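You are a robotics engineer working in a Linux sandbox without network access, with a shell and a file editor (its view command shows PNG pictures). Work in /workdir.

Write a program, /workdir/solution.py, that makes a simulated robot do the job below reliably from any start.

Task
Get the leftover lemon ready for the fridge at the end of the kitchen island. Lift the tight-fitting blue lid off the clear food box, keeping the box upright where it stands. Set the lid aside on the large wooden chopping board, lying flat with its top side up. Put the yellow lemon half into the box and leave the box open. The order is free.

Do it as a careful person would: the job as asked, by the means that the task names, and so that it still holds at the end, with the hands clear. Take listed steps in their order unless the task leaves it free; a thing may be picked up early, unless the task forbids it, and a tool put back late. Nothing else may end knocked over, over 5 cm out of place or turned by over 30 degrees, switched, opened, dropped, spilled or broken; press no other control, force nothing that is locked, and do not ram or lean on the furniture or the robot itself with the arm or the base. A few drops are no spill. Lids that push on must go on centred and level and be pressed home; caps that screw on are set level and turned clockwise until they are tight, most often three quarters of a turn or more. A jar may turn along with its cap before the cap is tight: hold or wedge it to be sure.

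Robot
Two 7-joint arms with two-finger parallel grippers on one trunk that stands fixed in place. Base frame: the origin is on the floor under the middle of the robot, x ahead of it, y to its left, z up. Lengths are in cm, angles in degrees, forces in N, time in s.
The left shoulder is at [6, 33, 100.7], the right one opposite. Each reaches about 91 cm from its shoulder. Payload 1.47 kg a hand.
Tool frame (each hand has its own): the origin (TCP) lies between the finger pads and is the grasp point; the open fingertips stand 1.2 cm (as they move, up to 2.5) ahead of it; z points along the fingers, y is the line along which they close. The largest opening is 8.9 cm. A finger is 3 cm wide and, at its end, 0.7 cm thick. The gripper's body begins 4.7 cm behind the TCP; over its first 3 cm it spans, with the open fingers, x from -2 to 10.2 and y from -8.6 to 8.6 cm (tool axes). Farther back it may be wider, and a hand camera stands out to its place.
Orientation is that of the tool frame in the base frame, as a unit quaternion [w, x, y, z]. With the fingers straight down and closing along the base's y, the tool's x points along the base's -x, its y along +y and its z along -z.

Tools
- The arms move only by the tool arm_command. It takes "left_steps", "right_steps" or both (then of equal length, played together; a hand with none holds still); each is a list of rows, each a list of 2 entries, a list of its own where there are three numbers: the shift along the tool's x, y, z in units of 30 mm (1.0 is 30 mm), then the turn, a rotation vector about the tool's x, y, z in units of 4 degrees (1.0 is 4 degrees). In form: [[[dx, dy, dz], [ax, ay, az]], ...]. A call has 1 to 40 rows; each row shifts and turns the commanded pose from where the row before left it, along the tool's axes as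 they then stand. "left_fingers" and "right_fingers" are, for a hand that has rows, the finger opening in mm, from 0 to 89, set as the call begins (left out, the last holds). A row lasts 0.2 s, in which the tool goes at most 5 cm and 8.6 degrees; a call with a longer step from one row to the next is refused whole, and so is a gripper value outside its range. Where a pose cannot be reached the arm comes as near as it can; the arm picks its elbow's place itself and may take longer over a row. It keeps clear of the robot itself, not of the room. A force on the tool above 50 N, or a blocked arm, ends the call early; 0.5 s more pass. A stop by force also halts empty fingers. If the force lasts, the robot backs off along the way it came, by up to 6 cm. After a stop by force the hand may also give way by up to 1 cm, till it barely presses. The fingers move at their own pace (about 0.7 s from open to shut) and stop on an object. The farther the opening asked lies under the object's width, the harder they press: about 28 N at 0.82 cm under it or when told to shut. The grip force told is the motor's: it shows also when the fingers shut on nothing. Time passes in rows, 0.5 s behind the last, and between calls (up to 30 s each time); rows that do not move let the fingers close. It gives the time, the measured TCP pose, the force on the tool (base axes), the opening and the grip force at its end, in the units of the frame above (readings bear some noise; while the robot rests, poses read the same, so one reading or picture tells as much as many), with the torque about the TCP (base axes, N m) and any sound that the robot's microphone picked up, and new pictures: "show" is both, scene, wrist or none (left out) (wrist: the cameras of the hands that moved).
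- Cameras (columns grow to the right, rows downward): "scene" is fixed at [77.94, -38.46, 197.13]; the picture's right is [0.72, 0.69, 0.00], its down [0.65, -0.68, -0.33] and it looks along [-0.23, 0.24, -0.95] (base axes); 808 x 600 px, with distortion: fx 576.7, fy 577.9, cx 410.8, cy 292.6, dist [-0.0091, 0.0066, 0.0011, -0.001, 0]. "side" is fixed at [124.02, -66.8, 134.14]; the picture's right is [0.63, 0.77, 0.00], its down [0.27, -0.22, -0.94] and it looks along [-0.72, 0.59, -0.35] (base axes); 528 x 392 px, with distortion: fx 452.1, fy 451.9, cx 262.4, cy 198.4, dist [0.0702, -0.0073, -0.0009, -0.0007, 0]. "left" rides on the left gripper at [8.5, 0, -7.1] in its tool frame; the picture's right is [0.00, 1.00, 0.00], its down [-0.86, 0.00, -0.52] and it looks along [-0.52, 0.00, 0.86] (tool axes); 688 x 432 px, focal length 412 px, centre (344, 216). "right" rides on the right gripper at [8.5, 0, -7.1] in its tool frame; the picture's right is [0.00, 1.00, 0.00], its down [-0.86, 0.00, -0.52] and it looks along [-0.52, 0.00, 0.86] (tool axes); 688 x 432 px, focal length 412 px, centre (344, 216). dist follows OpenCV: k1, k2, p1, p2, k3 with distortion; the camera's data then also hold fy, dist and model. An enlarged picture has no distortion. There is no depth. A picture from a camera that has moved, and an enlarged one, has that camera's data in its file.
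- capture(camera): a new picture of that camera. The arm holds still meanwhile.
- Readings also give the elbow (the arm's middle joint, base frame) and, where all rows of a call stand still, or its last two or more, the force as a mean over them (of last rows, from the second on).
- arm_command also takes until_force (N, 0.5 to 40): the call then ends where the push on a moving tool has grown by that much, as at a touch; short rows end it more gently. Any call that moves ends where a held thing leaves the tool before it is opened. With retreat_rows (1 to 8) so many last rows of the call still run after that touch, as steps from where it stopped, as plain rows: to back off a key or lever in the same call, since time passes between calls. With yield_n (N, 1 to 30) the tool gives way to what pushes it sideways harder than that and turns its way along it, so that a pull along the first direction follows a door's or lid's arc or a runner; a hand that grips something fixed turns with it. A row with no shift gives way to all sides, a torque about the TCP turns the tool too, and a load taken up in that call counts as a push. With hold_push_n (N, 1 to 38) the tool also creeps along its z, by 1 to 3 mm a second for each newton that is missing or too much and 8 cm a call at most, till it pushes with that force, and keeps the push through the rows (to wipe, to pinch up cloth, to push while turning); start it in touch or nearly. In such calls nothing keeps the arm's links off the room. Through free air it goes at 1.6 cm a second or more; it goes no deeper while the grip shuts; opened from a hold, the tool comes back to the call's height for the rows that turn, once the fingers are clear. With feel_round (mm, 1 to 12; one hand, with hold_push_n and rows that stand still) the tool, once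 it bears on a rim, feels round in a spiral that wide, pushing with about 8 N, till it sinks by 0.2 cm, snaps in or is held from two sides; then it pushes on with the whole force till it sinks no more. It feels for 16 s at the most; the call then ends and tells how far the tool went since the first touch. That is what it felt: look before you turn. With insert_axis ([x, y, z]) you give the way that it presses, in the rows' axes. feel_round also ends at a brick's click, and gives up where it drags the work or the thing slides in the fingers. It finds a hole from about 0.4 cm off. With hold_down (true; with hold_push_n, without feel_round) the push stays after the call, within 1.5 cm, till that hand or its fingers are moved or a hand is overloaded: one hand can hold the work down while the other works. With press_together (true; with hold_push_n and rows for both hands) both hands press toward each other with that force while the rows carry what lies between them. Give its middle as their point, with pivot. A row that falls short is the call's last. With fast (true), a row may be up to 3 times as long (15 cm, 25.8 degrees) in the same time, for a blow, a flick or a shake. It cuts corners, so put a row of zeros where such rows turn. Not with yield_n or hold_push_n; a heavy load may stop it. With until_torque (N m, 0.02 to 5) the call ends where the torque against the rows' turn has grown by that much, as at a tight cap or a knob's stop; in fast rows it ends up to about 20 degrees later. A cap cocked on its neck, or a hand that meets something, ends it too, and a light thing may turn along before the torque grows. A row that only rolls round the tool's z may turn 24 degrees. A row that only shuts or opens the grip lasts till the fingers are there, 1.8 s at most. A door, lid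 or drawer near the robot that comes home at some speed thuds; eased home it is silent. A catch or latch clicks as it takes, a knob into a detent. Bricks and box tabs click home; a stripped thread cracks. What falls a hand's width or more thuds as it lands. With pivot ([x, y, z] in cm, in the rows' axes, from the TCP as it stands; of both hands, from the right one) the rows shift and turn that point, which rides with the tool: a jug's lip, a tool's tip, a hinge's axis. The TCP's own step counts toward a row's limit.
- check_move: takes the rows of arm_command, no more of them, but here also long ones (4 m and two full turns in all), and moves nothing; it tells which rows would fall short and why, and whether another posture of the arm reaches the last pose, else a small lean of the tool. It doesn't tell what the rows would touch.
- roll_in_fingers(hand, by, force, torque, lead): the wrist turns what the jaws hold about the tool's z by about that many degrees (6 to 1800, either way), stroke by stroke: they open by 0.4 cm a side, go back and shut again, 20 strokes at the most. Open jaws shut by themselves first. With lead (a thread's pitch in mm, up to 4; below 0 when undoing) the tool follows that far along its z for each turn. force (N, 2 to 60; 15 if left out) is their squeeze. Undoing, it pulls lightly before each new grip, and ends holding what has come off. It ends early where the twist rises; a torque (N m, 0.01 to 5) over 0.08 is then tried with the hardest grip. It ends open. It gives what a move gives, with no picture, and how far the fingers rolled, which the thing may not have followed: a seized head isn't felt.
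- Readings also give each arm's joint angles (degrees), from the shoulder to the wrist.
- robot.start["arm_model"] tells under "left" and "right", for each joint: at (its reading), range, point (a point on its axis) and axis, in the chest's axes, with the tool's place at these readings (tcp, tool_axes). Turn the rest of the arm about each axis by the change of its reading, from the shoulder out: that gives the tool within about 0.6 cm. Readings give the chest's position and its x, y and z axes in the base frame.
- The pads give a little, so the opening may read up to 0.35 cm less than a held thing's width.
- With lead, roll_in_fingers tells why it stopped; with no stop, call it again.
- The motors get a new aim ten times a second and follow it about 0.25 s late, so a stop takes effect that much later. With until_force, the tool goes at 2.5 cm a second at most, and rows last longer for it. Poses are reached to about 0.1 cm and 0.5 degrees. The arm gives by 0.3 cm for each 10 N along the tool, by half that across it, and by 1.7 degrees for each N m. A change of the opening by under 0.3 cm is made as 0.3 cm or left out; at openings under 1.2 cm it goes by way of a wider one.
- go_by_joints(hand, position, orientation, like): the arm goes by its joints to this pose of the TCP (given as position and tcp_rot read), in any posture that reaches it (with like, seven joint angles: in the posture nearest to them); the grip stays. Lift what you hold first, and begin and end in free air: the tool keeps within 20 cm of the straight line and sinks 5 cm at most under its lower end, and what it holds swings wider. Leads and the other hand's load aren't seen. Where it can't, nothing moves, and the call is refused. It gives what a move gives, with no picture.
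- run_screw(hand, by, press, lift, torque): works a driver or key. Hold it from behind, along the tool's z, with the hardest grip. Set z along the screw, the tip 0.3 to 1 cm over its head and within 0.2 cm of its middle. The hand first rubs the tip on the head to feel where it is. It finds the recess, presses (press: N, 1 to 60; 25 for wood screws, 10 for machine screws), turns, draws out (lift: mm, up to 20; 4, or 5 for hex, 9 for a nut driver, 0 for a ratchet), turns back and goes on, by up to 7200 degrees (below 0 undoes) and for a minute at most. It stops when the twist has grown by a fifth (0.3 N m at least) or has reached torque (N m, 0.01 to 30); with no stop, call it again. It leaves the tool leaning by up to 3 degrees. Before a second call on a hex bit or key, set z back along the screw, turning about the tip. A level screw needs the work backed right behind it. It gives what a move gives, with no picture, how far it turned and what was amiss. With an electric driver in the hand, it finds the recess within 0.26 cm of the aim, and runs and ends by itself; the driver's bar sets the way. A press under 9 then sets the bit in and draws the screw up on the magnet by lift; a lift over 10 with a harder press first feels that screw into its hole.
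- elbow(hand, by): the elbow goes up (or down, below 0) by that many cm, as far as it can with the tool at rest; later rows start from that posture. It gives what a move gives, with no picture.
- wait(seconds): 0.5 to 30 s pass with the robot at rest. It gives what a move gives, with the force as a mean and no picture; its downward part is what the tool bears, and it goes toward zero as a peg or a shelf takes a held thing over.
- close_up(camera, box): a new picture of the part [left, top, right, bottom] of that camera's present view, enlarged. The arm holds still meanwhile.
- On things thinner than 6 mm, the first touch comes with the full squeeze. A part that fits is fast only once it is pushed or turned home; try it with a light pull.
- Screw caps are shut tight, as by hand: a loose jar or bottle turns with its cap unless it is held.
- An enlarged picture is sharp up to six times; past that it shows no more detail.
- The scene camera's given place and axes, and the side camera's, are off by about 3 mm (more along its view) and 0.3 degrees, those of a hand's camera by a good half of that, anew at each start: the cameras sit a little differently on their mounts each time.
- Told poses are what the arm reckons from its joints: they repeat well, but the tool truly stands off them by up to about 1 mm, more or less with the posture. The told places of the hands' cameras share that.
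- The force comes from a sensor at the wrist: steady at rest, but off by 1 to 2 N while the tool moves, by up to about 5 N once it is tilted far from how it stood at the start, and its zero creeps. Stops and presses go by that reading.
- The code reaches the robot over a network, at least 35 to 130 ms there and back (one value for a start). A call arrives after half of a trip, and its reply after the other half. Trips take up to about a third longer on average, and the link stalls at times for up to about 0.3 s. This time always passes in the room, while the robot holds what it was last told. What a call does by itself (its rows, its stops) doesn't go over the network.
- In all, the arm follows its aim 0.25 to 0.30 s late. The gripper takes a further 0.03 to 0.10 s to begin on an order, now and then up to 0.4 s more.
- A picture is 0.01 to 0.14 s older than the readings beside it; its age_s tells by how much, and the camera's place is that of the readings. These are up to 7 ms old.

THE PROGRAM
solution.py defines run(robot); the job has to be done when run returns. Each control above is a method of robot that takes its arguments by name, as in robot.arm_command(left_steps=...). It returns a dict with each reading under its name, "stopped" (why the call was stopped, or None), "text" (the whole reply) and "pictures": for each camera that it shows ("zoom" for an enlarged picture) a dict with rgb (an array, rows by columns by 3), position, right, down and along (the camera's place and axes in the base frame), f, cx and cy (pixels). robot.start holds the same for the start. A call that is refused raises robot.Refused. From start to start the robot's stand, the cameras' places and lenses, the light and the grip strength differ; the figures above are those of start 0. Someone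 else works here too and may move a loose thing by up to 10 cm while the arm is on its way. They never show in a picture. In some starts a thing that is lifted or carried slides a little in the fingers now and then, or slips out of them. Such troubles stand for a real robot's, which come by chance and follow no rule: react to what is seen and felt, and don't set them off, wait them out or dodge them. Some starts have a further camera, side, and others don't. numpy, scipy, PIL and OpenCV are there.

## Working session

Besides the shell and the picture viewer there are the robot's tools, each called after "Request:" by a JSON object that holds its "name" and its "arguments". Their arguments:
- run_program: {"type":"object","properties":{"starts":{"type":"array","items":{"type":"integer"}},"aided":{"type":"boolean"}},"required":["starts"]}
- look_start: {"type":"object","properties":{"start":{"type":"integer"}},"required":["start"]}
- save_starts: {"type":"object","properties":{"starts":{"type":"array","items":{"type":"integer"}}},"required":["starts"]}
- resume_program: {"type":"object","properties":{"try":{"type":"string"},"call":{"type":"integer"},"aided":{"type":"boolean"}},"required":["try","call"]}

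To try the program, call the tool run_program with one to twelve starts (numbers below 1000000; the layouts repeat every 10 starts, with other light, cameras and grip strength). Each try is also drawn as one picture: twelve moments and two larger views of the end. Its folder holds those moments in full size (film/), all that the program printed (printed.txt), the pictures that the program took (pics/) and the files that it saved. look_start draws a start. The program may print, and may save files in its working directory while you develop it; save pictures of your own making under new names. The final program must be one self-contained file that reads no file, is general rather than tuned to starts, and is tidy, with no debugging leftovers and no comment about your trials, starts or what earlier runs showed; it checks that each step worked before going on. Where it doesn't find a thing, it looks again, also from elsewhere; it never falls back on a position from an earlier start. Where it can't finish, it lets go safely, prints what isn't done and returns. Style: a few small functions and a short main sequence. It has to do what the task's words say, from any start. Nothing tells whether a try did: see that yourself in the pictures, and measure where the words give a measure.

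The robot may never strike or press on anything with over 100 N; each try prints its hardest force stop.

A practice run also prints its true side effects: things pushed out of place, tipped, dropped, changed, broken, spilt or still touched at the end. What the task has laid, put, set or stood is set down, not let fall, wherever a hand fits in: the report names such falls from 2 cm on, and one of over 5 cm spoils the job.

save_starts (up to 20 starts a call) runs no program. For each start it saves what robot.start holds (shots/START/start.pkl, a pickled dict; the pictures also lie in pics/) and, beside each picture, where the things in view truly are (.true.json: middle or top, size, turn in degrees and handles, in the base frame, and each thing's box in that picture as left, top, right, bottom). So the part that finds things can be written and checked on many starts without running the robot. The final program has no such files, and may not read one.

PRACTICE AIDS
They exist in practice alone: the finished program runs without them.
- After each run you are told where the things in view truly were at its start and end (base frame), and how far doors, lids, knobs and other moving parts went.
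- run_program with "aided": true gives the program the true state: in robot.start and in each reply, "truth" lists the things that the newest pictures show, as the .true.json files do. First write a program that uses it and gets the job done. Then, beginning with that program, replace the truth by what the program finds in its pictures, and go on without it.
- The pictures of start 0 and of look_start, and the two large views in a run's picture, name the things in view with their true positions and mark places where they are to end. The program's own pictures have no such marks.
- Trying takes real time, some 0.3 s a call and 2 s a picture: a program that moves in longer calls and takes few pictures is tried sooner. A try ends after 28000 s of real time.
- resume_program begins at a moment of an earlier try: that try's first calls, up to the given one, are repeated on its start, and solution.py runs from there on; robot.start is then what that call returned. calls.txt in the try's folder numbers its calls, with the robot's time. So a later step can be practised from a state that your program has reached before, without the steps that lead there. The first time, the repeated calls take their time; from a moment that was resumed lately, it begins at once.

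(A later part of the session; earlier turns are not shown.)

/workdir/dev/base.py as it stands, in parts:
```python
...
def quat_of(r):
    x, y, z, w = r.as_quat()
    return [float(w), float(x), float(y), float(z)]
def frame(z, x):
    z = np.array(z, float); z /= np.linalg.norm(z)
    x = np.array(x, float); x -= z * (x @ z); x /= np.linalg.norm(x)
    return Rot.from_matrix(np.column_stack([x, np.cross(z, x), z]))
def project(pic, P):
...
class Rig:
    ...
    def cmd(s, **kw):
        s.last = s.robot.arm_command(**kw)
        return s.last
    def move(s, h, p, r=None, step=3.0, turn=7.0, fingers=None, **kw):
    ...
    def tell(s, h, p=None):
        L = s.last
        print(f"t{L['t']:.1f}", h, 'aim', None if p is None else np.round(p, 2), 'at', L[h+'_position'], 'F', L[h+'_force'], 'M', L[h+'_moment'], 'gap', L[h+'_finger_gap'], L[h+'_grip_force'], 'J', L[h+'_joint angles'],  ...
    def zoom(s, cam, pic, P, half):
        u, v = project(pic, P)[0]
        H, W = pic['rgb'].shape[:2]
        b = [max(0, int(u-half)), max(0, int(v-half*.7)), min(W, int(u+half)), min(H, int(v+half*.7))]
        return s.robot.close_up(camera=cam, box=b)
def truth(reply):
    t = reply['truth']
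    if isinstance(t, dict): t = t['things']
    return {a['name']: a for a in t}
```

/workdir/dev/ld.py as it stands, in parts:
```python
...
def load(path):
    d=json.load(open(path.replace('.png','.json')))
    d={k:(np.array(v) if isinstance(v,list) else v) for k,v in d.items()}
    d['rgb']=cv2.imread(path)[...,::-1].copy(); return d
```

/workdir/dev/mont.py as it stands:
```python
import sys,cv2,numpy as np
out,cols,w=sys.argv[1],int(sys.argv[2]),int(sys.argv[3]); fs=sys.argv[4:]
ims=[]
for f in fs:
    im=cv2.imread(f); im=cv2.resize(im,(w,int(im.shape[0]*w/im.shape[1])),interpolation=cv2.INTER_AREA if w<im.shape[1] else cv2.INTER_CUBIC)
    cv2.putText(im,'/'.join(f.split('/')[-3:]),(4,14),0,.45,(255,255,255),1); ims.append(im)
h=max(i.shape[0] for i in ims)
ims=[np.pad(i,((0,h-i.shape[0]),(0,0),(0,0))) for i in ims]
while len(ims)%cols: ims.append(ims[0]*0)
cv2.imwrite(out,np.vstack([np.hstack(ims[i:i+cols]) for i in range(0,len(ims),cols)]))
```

View /tmp/a.png

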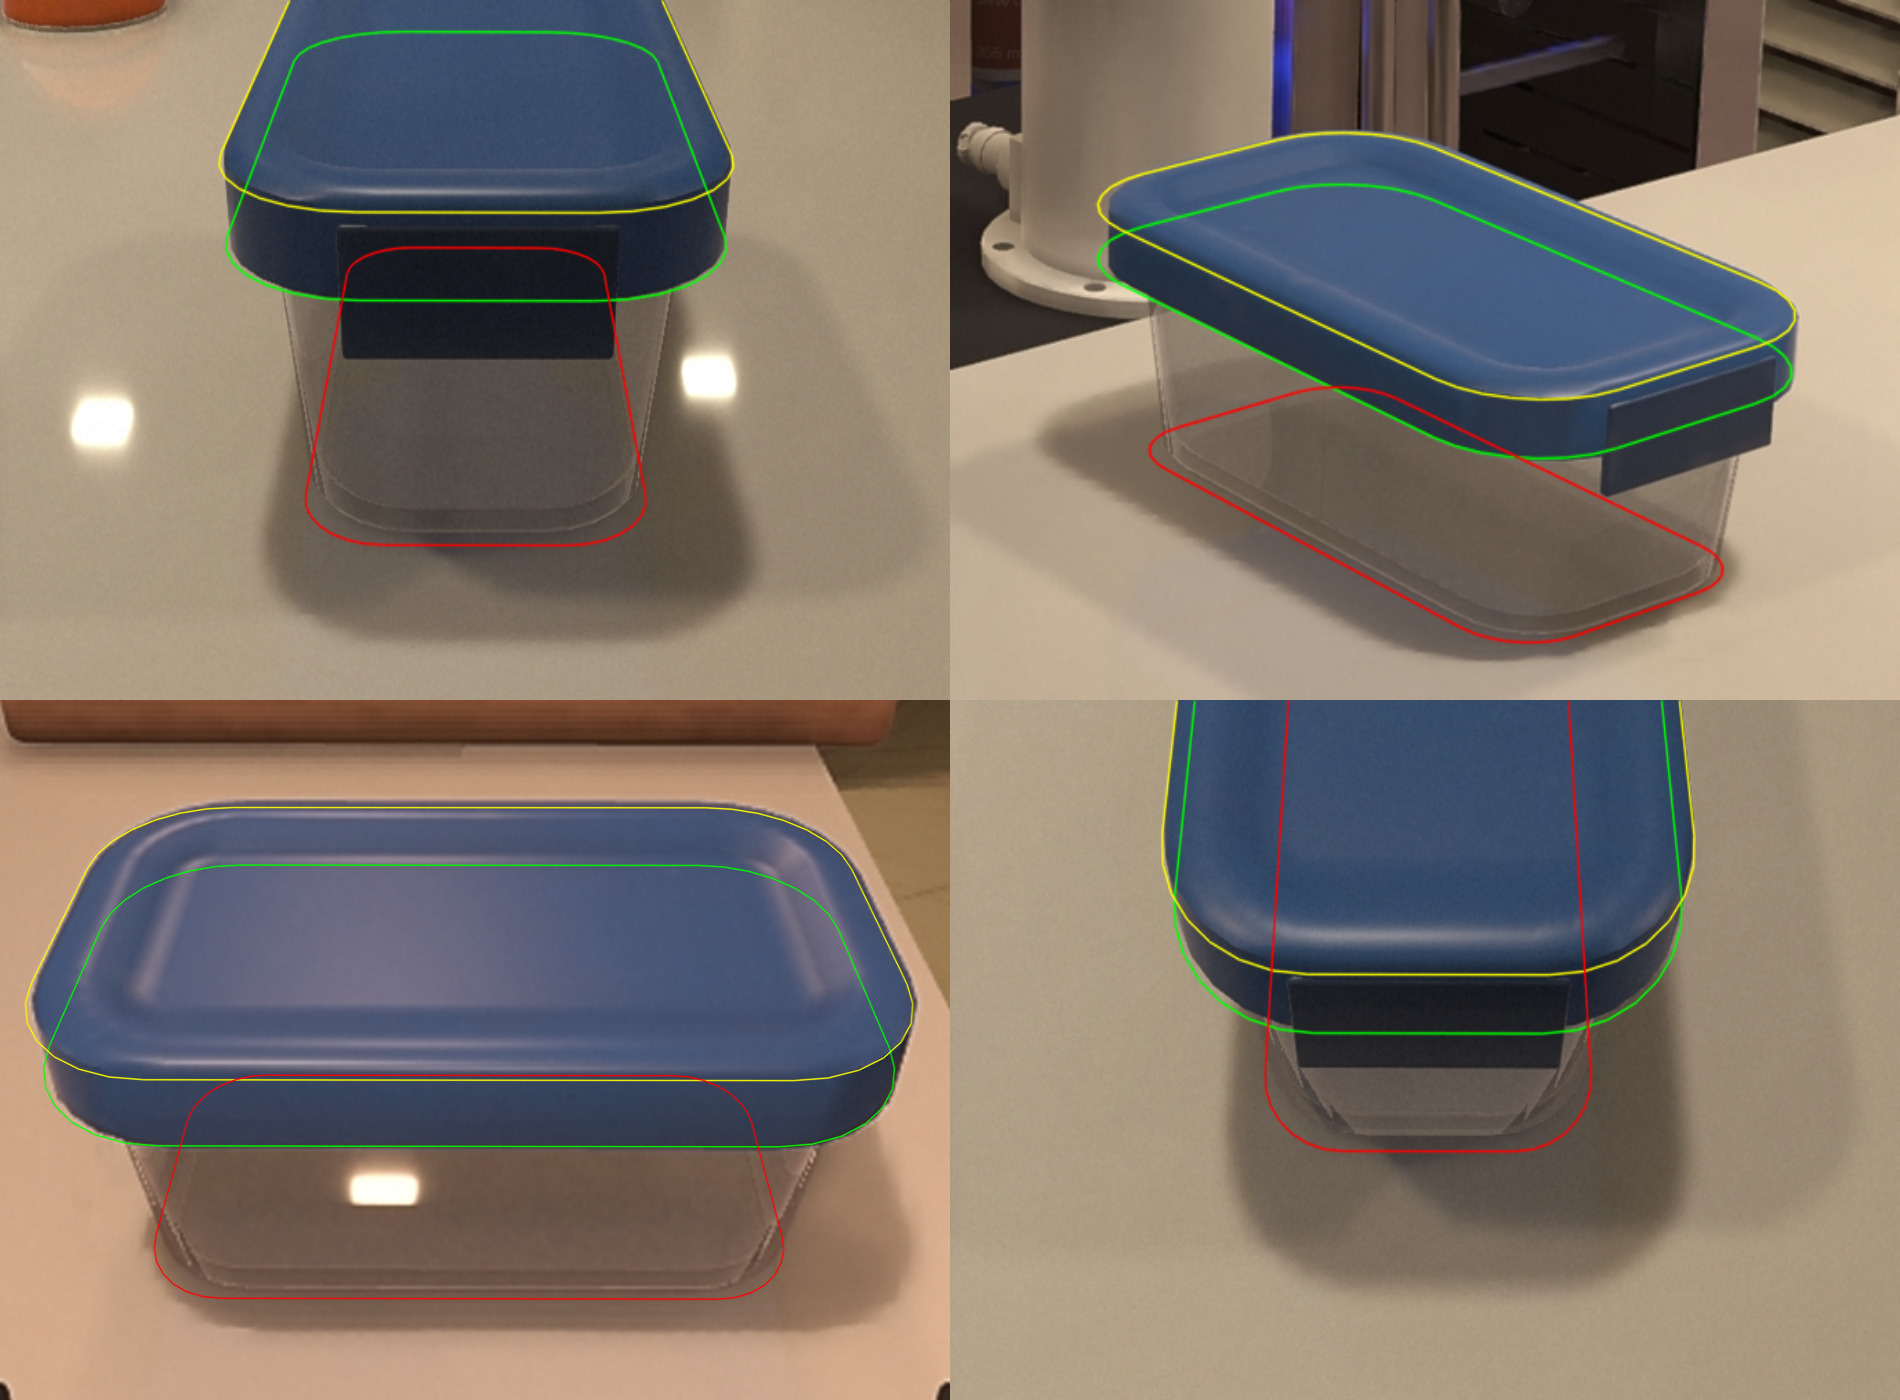

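```bash
cd /workdir; cat > dev/kin.py <<'EOF'
import pickle, numpy as np
from scipy.spatial.transform import Rotation as Rot
from scipy.optimize import least_squares
M=pickle.load(open('/workdir/shots/0/start.pkl','rb'))['arm_model']
def fk(h,q):
    m=M[h]; R=np.eye(3); t=np.zeros(3); pts=[]
    for a,p,ax,qq in zip(m['at'],m['point'],m['axis'],q):
        p=np.array(p); pts.append(R@p+t)
        r=Rot.from_rotvec(np.array(ax)*np.radians(qq-a)).as_matrix()
        t=t+R@(p-r@p); R=R@r
    off=np.array([0,0,100.71])
    return R@m['tcp']+t+off, Rot.from_matrix(R@np.array(m['tool_axes']).T), np.array(pts)+off
def ik(h,p,r,q0,w=0.003):
    lo,hi=np.array(M[h]['range']).T
    def res(q):
        P,R,_=fk(h,q); return np.r_[P-p,(R.inv()*r).as_rotvec(degrees=True)*.5,(q-q0)*w]
    s=least_squares(res,np.clip(q0,lo+1,hi-1),bounds=(lo,hi)); return s.x,np.abs(s.fun[:6]).max()
EOF
cat > /tmp/k.py <<'EOF'
import sys; sys.path.insert(0,'dev')
from base import *; from kin import *
np.set_printoptions(precision=0,suppress=True,linewidth=200)
rng=np.random.default_rng(0); Z=np.array([0,0,1.]);u=np.array([1.,0,0]);v=np.array([0,1.,0])
for h,p,r in (('left',[52,6,94],frame(u*.966-Z*.26,Z)),('right',[57,0,98],frame(v*.94-Z*.34,u))):
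    print(h); S=[]
    for i in range(60):
        q,e=ik(h,np.array(p),r,rng.uniform(-120,120,7)*[1,.5,1,0,1,1,1]+[0,0,0,100,0,40,0])
        if e<.1 and fk(h,q)[2][3][2]>120: S.append(q)
    for q in sorted(S,key=lambda q:q[0]): print(q,fk(h,q)[2][3],fk(h,q)[2][4])
EOF
python3 /tmp/k.py
```

```text
left
[-144.   -3. -172.  141. -121.   52.  148.] [ 11.  29. 130.] [ 30.  10. 107.]
[ -61.  -13.  103.  140. -119.   41.  155.] [  7.  24. 129.] [ 30.   9. 107.]
[ -55.  -31.   94.  137. -119.   27.  166.] [  2.  17. 126.] [ 30.   8. 108.]
[ -41.   41.   90.  145. -134.   82.  128.] [ 24.  42. 123.] [ 29.  12. 105.]
[ -29.    9.   74.  142. -123.   58.  144.] [ 14.  31. 129.] [ 30.  10. 106.]
[ -20.    6.   65.  142. -122.   56.  146.] [ 13.  30. 130.] [ 30.  10. 106.]
[ 16.  37.  42. 133.  54. -83. -28.] [ 25.  24. 122.] [26.  2. 94.]
[  19.    3.   25.  141. -121.   53.  148.] [ 11.  29. 130.] [ 30.  10. 107.]
[  39.    3.    5.  141. -121.   52.  148.] [ 11.  28. 130.] [ 30.  10. 107.]
[  43.    3.    1.  141. -121.   52.  148.] [ 11.  28. 130.] [ 30.  10. 107.]
[  44.    3.    0.  141. -121.   52.  148.] [ 11.  28. 130.] [ 30.  10. 107.]
[  45.    3.   -1.  141. -121.   52.  148.] [ 11.  28. 130.] [ 30.  10. 107.]
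[ 45.  29.  11. 135.  59. -70. -17.] [ 18.  19. 124.] [26.  4. 93.]
[  62.    3.  -18.  141. -121.   51.  149.] [ 10.  28. 130.] [ 30.  10. 107.]
[  63.    3.  -19.  141. -121.   51.  149.] [ 10.  28. 130.] [ 30.  10. 107.]
[  86.    4.  -43.  141. -121.   50.  150.] [ 10.  27. 130.] [ 30.  10. 107.]
[  87.    4.  -43.  141. -121.   50.  150.] [ 10.  27. 130.] [ 30.  10. 107.]
[  89.    4.  -45.  141. -121.   49.  150.] [ 10.  27. 130.] [ 30.  10. 107.]
[ 91.  34. -38. 139.  61. -51.  -1.] [  9.  13. 123.] [26.  6. 93.]
[ 94.  35. -41. 139.  61. -50.   0.] [  8.  13. 122.] [26.  6. 93.]
[ 97.  37. -45. 140.  61. -47.   2.] [  7.  12. 122.] [26.  6. 93.]
[  98.    5.  -55.  141. -121.   48.  150.] [  9.  27. 130.] [ 30.  10. 107.]
[ 107.    6.  -63.  140. -120.   47.  151.] [  9.  26. 130.] [ 30.  10. 107.]
right
[-175.  -20. -169.  110.   80.   64.  -35.] [ 21. -31. 126.] [ 51. -22. 111.]
[-119.  -31.  123.  110.   99.   87.  -35.] [ 19. -20. 124.] [ 51. -22. 111.]
[-43.  44.  73. 113.  46.  36. -21.] [ 25. -44. 121.] [ 50. -22. 109.]
[-39.  37.  65. 112.  56.  42. -26.] [ 24. -41. 123.] [ 50. -22. 110.]
[-38.  36.  64. 112.  57.  43. -27.] [ 24. -41. 123.] [ 50. -22. 110.]
[-37.  35.  63. 112.  58.  43. -28.] [ 24. -41. 123.] [ 50. -22. 110.]
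[-37.  34.  62. 112.  59.  44. -28.] [ 24. -40. 123.] [ 50. -22. 110.]
[-33.  32.  57. 111.  63.  47. -30.] [ 23. -39. 124.] [ 50. -22. 110.]
[-31.  30.  54. 111.  65.  48. -31.] [ 23. -38. 125.] [ 50. -22. 110.]
[-26.  27.  48. 111.  68.  51. -32.] [ 23. -37. 125.] [ 51. -22. 110.]
[-25.  26.  46. 111.  69.  52. -32.] [ 22. -36. 125.] [ 51. -22. 110.]
[-18.  24.  38. 110.  72.  55. -33.] [ 22. -35. 126.] [ 51. -22. 110.]
[-15.  23.  34. 110.  74.  57. -34.] [ 22. -34. 126.] [ 51. -22. 110.]
[-11.  22.  30. 110.  75.  58. -34.] [ 22. -33. 126.] [ 51. -22. 110.]
[ -8.  22.  25. 110.  76.  60. -34.] [ 21. -33. 126.] [ 51. -22. 110.]
[ -7.  21.  24. 110.  77.  60. -35.] [ 21. -33. 126.] [ 51. -22. 110.]
[ 14.  20.   1. 110.  83.  67. -36.] [ 20. -29. 126.] [ 51. -22. 111.]
[ 15.  20.  -1. 110.  83.  67. -36.] [ 20. -29. 126.] [ 51. -22. 111.]
[ 21.  20.  -8. 110.  85.  69. -36.] [ 20. -28. 126.] [ 51. -22. 111.]
[ 23.  20. -10. 110.  85.  70. -36.] [ 20. -28. 126.] [ 51. -22. 111.]
[ 35.  22. -25. 110.  89.  74. -36.] [ 20. -26. 126.] [ 51. -22. 111.]
[ 41.  23. -32. 110.  90.  76. -36.] [ 19. -25. 126.] [ 51. -22. 111.]
[ 46.  24. -37. 110.  92.  78. -36.] [ 19. -24. 126.] [ 51. -22. 111.]
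[ 49.  25. -41. 110.  93.  80. -36.] [ 19. -23. 126.] [ 51. -22. 111.]
[ 51.  26. -43. 110.  94.  81. -36.] [ 19. -23. 125.] [ 51. -22. 111.]
[ 54.  27. -47. 110.  95.  83. -36.] [ 19. -22. 125.] [ 51. -22. 111.]
[ 59.  31. -55. 110.  98.  86. -35.] [ 19. -20. 124.] [ 51. -22. 111.]
```

```bash
cd /workdir; cat > dev/e2.py <<'EOF'
def run(robot):
    g = Rig(robot)
    X,Y,Z = np.eye(3)
    def go(h,p,r,like):
        g.last = robot.go_by_joints(hand=h, position=list(map(float,p)), orientation=quat_of(r), like=like); g.tell(h,p)
    # right hand profile, seen by the left camera looking along +x
    a=np.radians(-31+31)
    go('right',[70,12,112],frame(Y,X),[14,20,1,110,83,67,-36])
    go('left',[48,3,115],frame(X,Z),[40,3,5,141,-121,52,148])
    for gap in (89,55,35,17):
        g.cmd(right_steps=[[[0,0,0],[0,0,0]]],right_fingers=gap); g.tell('right')
        robot.capture(camera='left')
    g.move('right',[70,12,112],frame(Y,Z),fingers=75)
    robot.capture(camera='left')
EOF
cat dev/base.py dev/e2.py > solution.py
```

```text
(no output)
```

Request:
{"name": "run_program", "arguments": {"starts": [0], "aided": true}}

```text
start 0: the program ran to its end; ended at 17 s after 12 calls; force stops 0; side effects: none; picture: runs/003_start0/film.png
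truly, at the start (base frame, cm): food box middle [56.8, -0.9, 94.3], turned 177.0 degrees; lid middle [56.8, -0.9, 97.2], turned 177.0 degrees; wooden board middle [55.9, -36.9, 92.3], turned 177.0 degrees; lemon half middle [73.2, 26.3, 92.7], turned 87.0 degrees
truly, at the end (base frame, cm): food box middle [56.8, -0.9, 94.3], turned 177.0 degrees; lid middle [56.8, -0.9, 97.2], turned 177.0 degrees; wooden board middle [55.9, -36.9, 92.3], turned 177.0 degrees; lemon half middle [73.2, 26.3, 92.7], turned 87.0 degrees; orange half middle [90.7, 15.3, 93.1], turned 87.0 degrees
t3.2 right aim [ 70  12 112] at [70.09, 11.97, 112.02] F [0.4, -2.2, 0.1] M [0.07, -0.13, 0.01] gap 8.88 0.1 J [11.5, 48.8, 16.4, 58.3, 84.5, 65.0, -17.0] None
t9.2 left aim [ 48   3 115] at [48.0, 3.05, 114.94] F [0.4, -0.2, -0.1] M [0.0, -0.01, 0.01] gap 8.88 0.2 J [42.9, -18.1, 9.7, 138.1, -109.0, 56.5, 127.0] None
t10.0 right aim None at [70.02, 11.98, 112.01] F [0.5, -2.1, 0.1] M [0.06, -0.12, 0.02] gap 8.88 0.1 J [11.5, 48.6, 16.4, 58.6, 84.6, 64.9, -17.2] None
t11.3 right aim None at [70.03, 11.98, 112.01] F [0.5, -2.1, 0.1] M [0.07, -0.12, 0.02] gap 5.47 0.0 J [11.5, 48.6, 16.4, 58.6, 84.6, 64.9, -17.2] None
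t12.3 right aim None at [70.03, 11.98, 112.01] F [0.4, -2.1, 0.2] M [0.06, -0.12, 0.02] gap 3.49 0.0 J [11.5, 48.6, 16.4, 58.6, 84.6, 64.9, -17.2] None
t13.4 right aim None at [70.03, 11.98, 112.01] F [0.5, -2.1, 0.1] M [0.07, -0.12, 0.03] gap 1.68 0.0 J [11.5, 48.6, 16.4, 58.6, 84.6, 64.9, -17.2] None
t16.6 right aim [ 70  12 112] at [70.01, 12.01, 111.96] F [0.5, -2.1, -0.5] M [0.13, -0.13, 0.01] gap 7.48 0.1 J [9.7, 49.1, 20.1, 58.8, 82.4, 63.6, -107.3] None
```

```bash
cd /workdir; cat > /tmp/m.py <<'EOF'
import sys,glob; sys.path.insert(0,'dev')
from base import *; from ld import load
out=[]
fs=sorted(glob.glob('runs/003_start0/pics/*left.png'))[1:]
for k,f in enumerate(fs):
    p=load(f); s=34
    yy,zz=np.meshgrid(16-np.arange(26*s)/s,122-np.arange(19*s)/s)
    xp=68.8 if k<4 else 70
    uv=project(p,np.column_stack([np.full(yy.size,xp),yy.ravel(),zz.ravel()])).reshape(*yy.shape,2).astype(np.float32)-.5
    im=cv2.remap(p['rgb'][...,::-1],uv[...,0],uv[...,1],cv2.INTER_CUBIC); im=(255*(im/255.)**.6).astype(np.uint8)
    for i in range(26):
        for j in range(19): cv2.circle(im,(i*s,j*s),3 if i==4 or j==10 else 1,(0,255,0),-1)
    out.append(im)
out.append(out[0]*0)
cv2.imwrite('/tmp/a.png',np.vstack([np.hstack(out[i:i+2]) for i in (0,2,4)]))
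EOF
python3 /tmp/m.py
```

```text
(no output)
```

View /tmp/a.png

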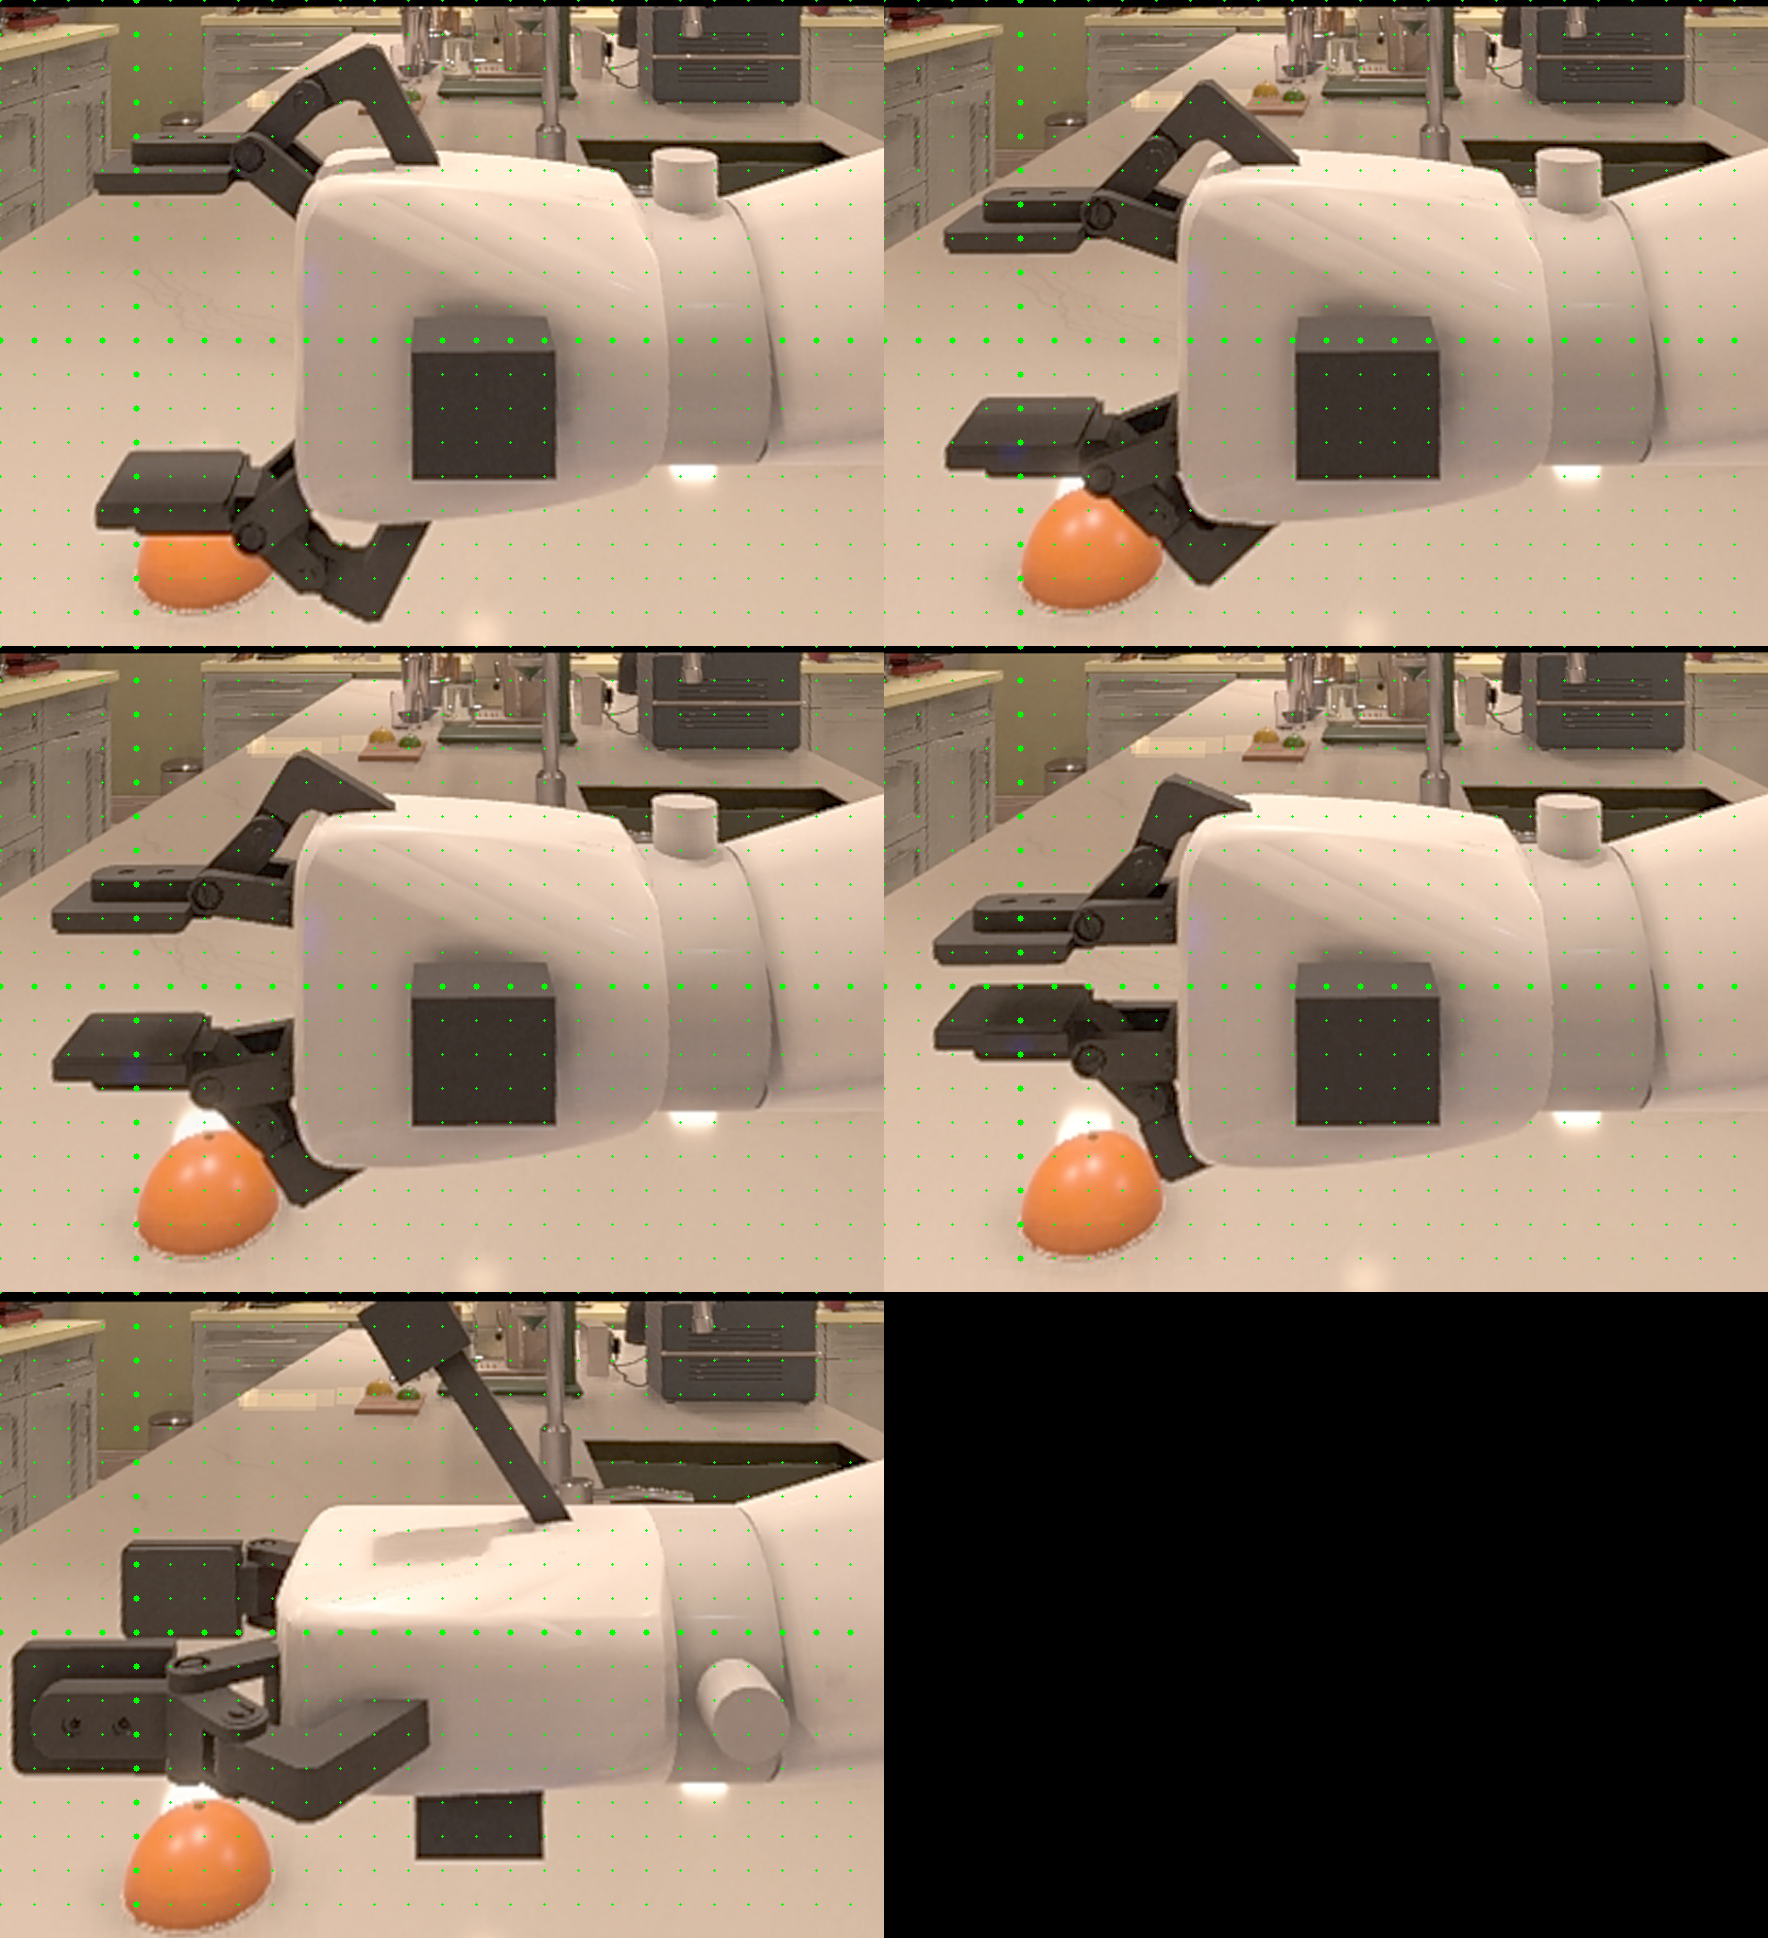

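```bash
cd /workdir; cat > dev/e3.py <<'EOF'
def run(robot):
    g = Rig(robot); T = truth(robot.start)
    c = np.array(T['lid']['centre']); c[2] = T['food box']['foot_top_z'][0]; yaw = np.radians(T['lid']['yaw']+180)
    u = np.array([np.cos(yaw), np.sin(yaw), 0]); v = np.array([-u[1], u[0], 0]); Z = np.array([0,0,1.])
    still=[[[0,0,0],[0,0,0]]]
    def go(h,p,r,like):
        g.last = robot.go_by_joints(hand=h, position=list(map(float,p)), orientation=quat_of(r), like=like); g.tell(h,p)
    def look():
        r=g.zoom('side', robot.start['pictures']['side'], c+4*Z, 70)
        r=robot.capture(camera='left'); print([(t['name'],t['centre'],t['yaw'],t['tilt']) for t in r['truth'][:2]])
    a=np.radians(22); rl=frame(u*np.cos(a)-Z*np.sin(a),Z); pl=c-5.5*u+2.5*Z
    b=np.radians(13); d=v*np.cos(b)-Z*np.sin(b); rr=frame(d,u)
    pr=c-4.0*v+5.85*Z+u*0.0-2.5*d
    go('left',pl-8*u+12*Z,rl,[40,3,5,141,-121,52,148])
    go('right',pr-6*v+10*Z,rr,[14,20,1,110,83,67,-36])
    g.move('left',pl-6*u,rl)
    g.move('left',pl,rl,until_force=5)
    look()
    g.cmd(left_steps=still*4,left_fingers=0); g.tell('left')
    g.move('right',pr-3*v,rr,fingers=30)
    robot.capture(camera='right')
    g.move('right',pr,rr,until_force=4)
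    look()
    g.cmd(right_steps=still*4,right_fingers=0); g.tell('right'); g.tell('left')
    look(); robot.capture(camera='right')
    for i in range(10):
        g.cmd(right_steps=[[(rr.inv().apply(Z)*.1).tolist(),[0,0,0]]]); g.tell('right'); g.tell('left'); print([l for l in g.last['text'].split('\n') if 'sound' in l or 'hear' in l])
        if i%3==0: look()
EOF
cat dev/base.py dev/e3.py > solution.py
```

```text
(no output)
```

Request:
{"name": "run_program", "arguments": {"starts": [0], "aided": true}}

```text
start 0: the program ran to its end; ended at 29 s after 34 calls; force stops 0; side effects: food box is still touched; food box/cap is still touched; picture: runs/004_start0/film.png
truly, at the start (base frame, cm): food box middle [56.8, -0.9, 94.3], turned 177.0 degrees; lid middle [56.8, -0.9, 97.2], turned 177.0 degrees; wooden board middle [55.9, -36.9, 92.3], turned 177.0 degrees; lemon half middle [73.2, 26.3, 92.7], turned 87.0 degrees
truly, at the end (base frame, cm): food box middle [57.0, -1.2, 96.1], turned 177.0 degrees; lid middle [56.8, -0.9, 99.5], turned 177.0 degrees; wooden board middle [55.9, -36.9, 92.3], turned 177.0 degrees; lemon half middle [73.2, 26.3, 92.7], turned 87.0 degrees; orange half middle [90.7, 15.3, 93.1], turned 87.0 degrees
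 7.88 27.6 J [44.8, 6.5, 3.2, 132.0, -111.7, 44.7, 139.7] None
[]
t23.5 right aim None at [56.52, -7.34, 98.71] F [0.7, -2.3, -9.1] M [0.06, -0.4, 0.13] gap 1.83 27.4 J [3.1, 16.9, 1.1, 116.6, 85.1, 75.5, -42.4] None
t23.5 left aim None at [51.41, -0.73, 94.26] F [0.0, 0.6, 8.1] M [-0.51, -0.06, -0.11] gap 7.88 28.0 J [44.7, 6.6, 3.1, 132.0, -111.8, 44.6, 139.7] None
['heard: pop']
[('food box', [56.9, -1.0, 94.9], 177.0, 3), ('lid', [56.8, -0.9, 98.1], 177.0, 2)]
t24.5 right aim None at [56.52, -7.37, 98.91] F [1.0, -2.4, -10.4] M [-0.02, -0.45, 0.15] gap 1.83 27.9 J [3.2, 16.6, 1.1, 116.6, 85.0, 75.4, -42.2] None
t24.5 left aim None at [51.45, -0.75, 94.4] F [-0.3, 0.9, 9.4] M [-0.61, -0.14, -0.13] gap 7.88 27.5 J [44.7, 6.5, 3.1, 132.0, -111.9, 44.6, 139.9] None
[]
t25.2 right aim None at [56.55, -7.37, 99.14] F [0.9, -2.7, -12.9] M [0.05, -0.59, 0.07] gap 1.83 27.6 J [3.1, 16.3, 1.1, 116.6, 85.1, 75.4, -42.1] None
t25.2 left aim None at [51.48, -0.78, 94.59] F [-0.5, 1.2, 11.9] M [-0.77, -0.07, -0.11] gap 7.88 27.8 J [44.7, 6.4, 3.1, 132.0, -111.9, 44.5, 140.1] None
[]
t26.0 right aim None at [56.51, -7.29, 99.58] F [0.5, -2.4, -13.1] M [0.05, -0.67, 0.11] gap 1.83 27.9 J [3.2, 15.9, 1.1, 116.6, 85.0, 75.5, -41.8] None
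t26.0 left aim None at [51.48, -0.82, 94.65] F [0.1, 0.7, 12.0] M [-0.78, -0.02, -0.06] gap 7.84 27.2 J [44.7, 6.3, 3.1, 131.9, -111.8, 44.4, 140.1] None
[]
[('food box', [57.0, -1.1, 95.6], 177.0, 6), ('lid', [56.8, -0.9, 99.0], 177.0, 2)]
t26.9 right aim None at [56.5, -7.33, 99.75] F [1.1, -3.0, -14.9] M [0.05, -0.73, 0.07] gap 1.83 28.0 J [3.2, 15.7, 1.1, 116.6, 84.9, 75.3, -41.6] None
t26.9 left aim None at [51.52, -0.85, 94.75] F [-0.3, 1.2, 13.9] M [-0.89, -0.04, -0.12] gap 7.84 27.7 J [44.7, 6.2, 3.1, 131.9, -111.9, 44.4, 140.3] None
[]
t27.7 right aim None at [56.49, -7.31, 99.97] F [1.8, -2.7, -16.5] M [-0.1, -0.75, 0.08] gap 1.83 28.2 J [3.2, 15.3, 1.1, 116.6, 84.7, 75.2, -41.2] None
t27.7 left aim None at [51.52, -0.86, 94.88] F [-0.8, 1.2, 15.7] M [-0.88, -0.09, -0.09] gap 7.84 28.0 J [44.7, 6.1, 3.1, 131.9, -112.0, 44.5, 140.4] None
[]
t28.5 right aim None at [56.52, -7.3, 100.18] F [2.3, -2.5, -17.6] M [-0.11, -0.8, 0.09] gap 1.83 27.5 J [3.2, 15.1, 1.1, 116.6, 84.7, 75.2, -41.0] None
t28.5 left aim None at [51.53, -0.89, 94.98] F [-1.6, 1.2, 16.7] M [-0.91, -0.13, -0.14] gap 7.84 28.1 J [44.7, 6.0, 3.1, 131.9, -112.1, 44.5, 140.4] None
[]
[('food box', [57.0, -1.2, 96.1], 177.0, 7), ('lid', [56.8, -0.9, 99.5], 177.0, 3)]
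```

```bash
cd /workdir; sed 's/ J \[.*\]//' runs/004_start0/printed.txt | head -28; python3 dev/mont.py /tmp/a.png 4 480 $(ls runs/004_start0/pics/*.png | grep -v /000_)
```

```text
t5.8 left aim [ 43.32  -0.19 105.7 ] at [43.3, -0.18, 105.7] F [0.5, -0.1, 0.3] M [0.0, 0.06, 0.02] gap 8.88 0.0 None
t8.7 right aim [ 56.15 -13.32 107.61] at [56.2, -13.32, 107.61] F [0.2, -1.9, 0.0] M [0.14, -0.1, 0.02] gap 8.88 0.0 None
t10.4 left aim [45.32 -0.3  93.7 ] at [45.23, -0.29, 93.57] F [0.1, 0.4, 0.0] M [-0.02, 0.02, -0.08] gap 8.88 0.0 None
t13.4 left aim [51.31 -0.61 93.7 ] at [51.39, -0.63, 93.85] F [0.2, 0.4, 0.1] M [-0.02, 0.02, -0.06] gap 8.88 0.2 None
[('food box', [56.8, -0.9, 94.3], 177.0, 0), ('lid', [56.8, -0.9, 97.2], 177.0, 0)]
t15.2 left aim None at [51.34, -0.65, 93.85] F [-0.5, 1.1, 2.8] M [0.03, 0.05, -0.02] gap 7.88 27.7 None
t16.5 right aim [ 56.31 -10.32  97.61] at [56.27, -10.32, 97.52] F [0.4, -1.8, 0.0] M [0.13, -0.09, 0.04] gap 3.0 0.1 None
t18.4 right aim [56.46 -7.33 97.61] at [56.49, -7.29, 97.61] F [0.4, -1.7, -0.1] M [0.14, -0.1, 0.04] gap 3.0 0.2 None
[('food box', [56.8, -0.9, 94.3], 177.0, 0), ('lid', [56.8, -0.9, 97.2], 177.0, 0)]
t20.1 right aim None at [56.47, -7.32, 97.64] F [0.3, -2.2, -0.3] M [0.26, -0.12, 0.05] gap 1.83 27.6 None
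t20.1 left aim None at [51.34, -0.65, 93.85] F [0.1, 1.2, 3.7] M [-0.04, 0.11, -0.12] gap 7.88 27.5 None
[('food box', [56.8, -0.9, 94.3], 177.0, 0), ('lid', [56.8, -0.9, 97.2], 177.0, 0)]
t21.1 right aim None at [56.47, -7.33, 97.78] F [0.4, -2.3, -4.2] M [0.06, -0.28, -0.01] gap 1.83 27.9 None
t21.1 left aim None at [51.36, -0.68, 93.92] F [-0.2, 0.5, 4.3] M [-0.25, 0.03, -0.05] gap 7.88 27.3 None
[]
[('food box', [56.8, -1.0, 94.4], 177.0, 1), ('lid', [56.8, -0.9, 97.3], 177.0, 1)]
t22.0 right aim None at [56.49, -7.34, 98.05] F [0.8, -2.4, -7.3] M [-0.01, -0.35, 0.01] gap 1.83 28.1 None
t22.0 left aim None at [51.39, -0.72, 94.15] F [-0.4, 0.6, 6.4] M [-0.39, -0.07, -0.03] gap 7.88 28.2 None
[]
t22.8 right aim None at [56.54, -7.39, 98.36] F [1.5, -2.5, -10.2] M [-0.07, -0.45, 0.05] gap 1.83 28.2 None
t22.8 left aim None at [51.41, -0.75, 94.37] F [-0.7, 1.1, 9.6] M [-0.54, -0.08, -0.07] gap 7.88 27.6 None
[]
t23.5 right aim None at [56.52, -7.34, 98.71] F [0.7, -2.3, -9.1] M [0.06, -0.4, 0.13] gap 1.83 27.4 None
t23.5 left aim None at [51.41, -0.73, 94.26] F [0.0, 0.6, 8.1] M [-0.51, -0.06, -0.11] gap 7.88 28.0 None
['heard: pop']
[('food box', [56.9, -1.0, 94.9], 177.0, 3), ('lid', [56.8, -0.9, 98.1], 177.0, 2)]
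t24.5 right aim None at [56.52, -7.37, 98.91] F [1.0, -2.4, -10.4] M [-0.02, -0.45, 0.15] gap 1.83 27.9 None
t24.5 left aim None at [51.45, -0.75, 94.4] F [-0.3, 0.9, 9.4] M [-0.61, -0.14, -0.13] gap 7.88 27.5 None
```

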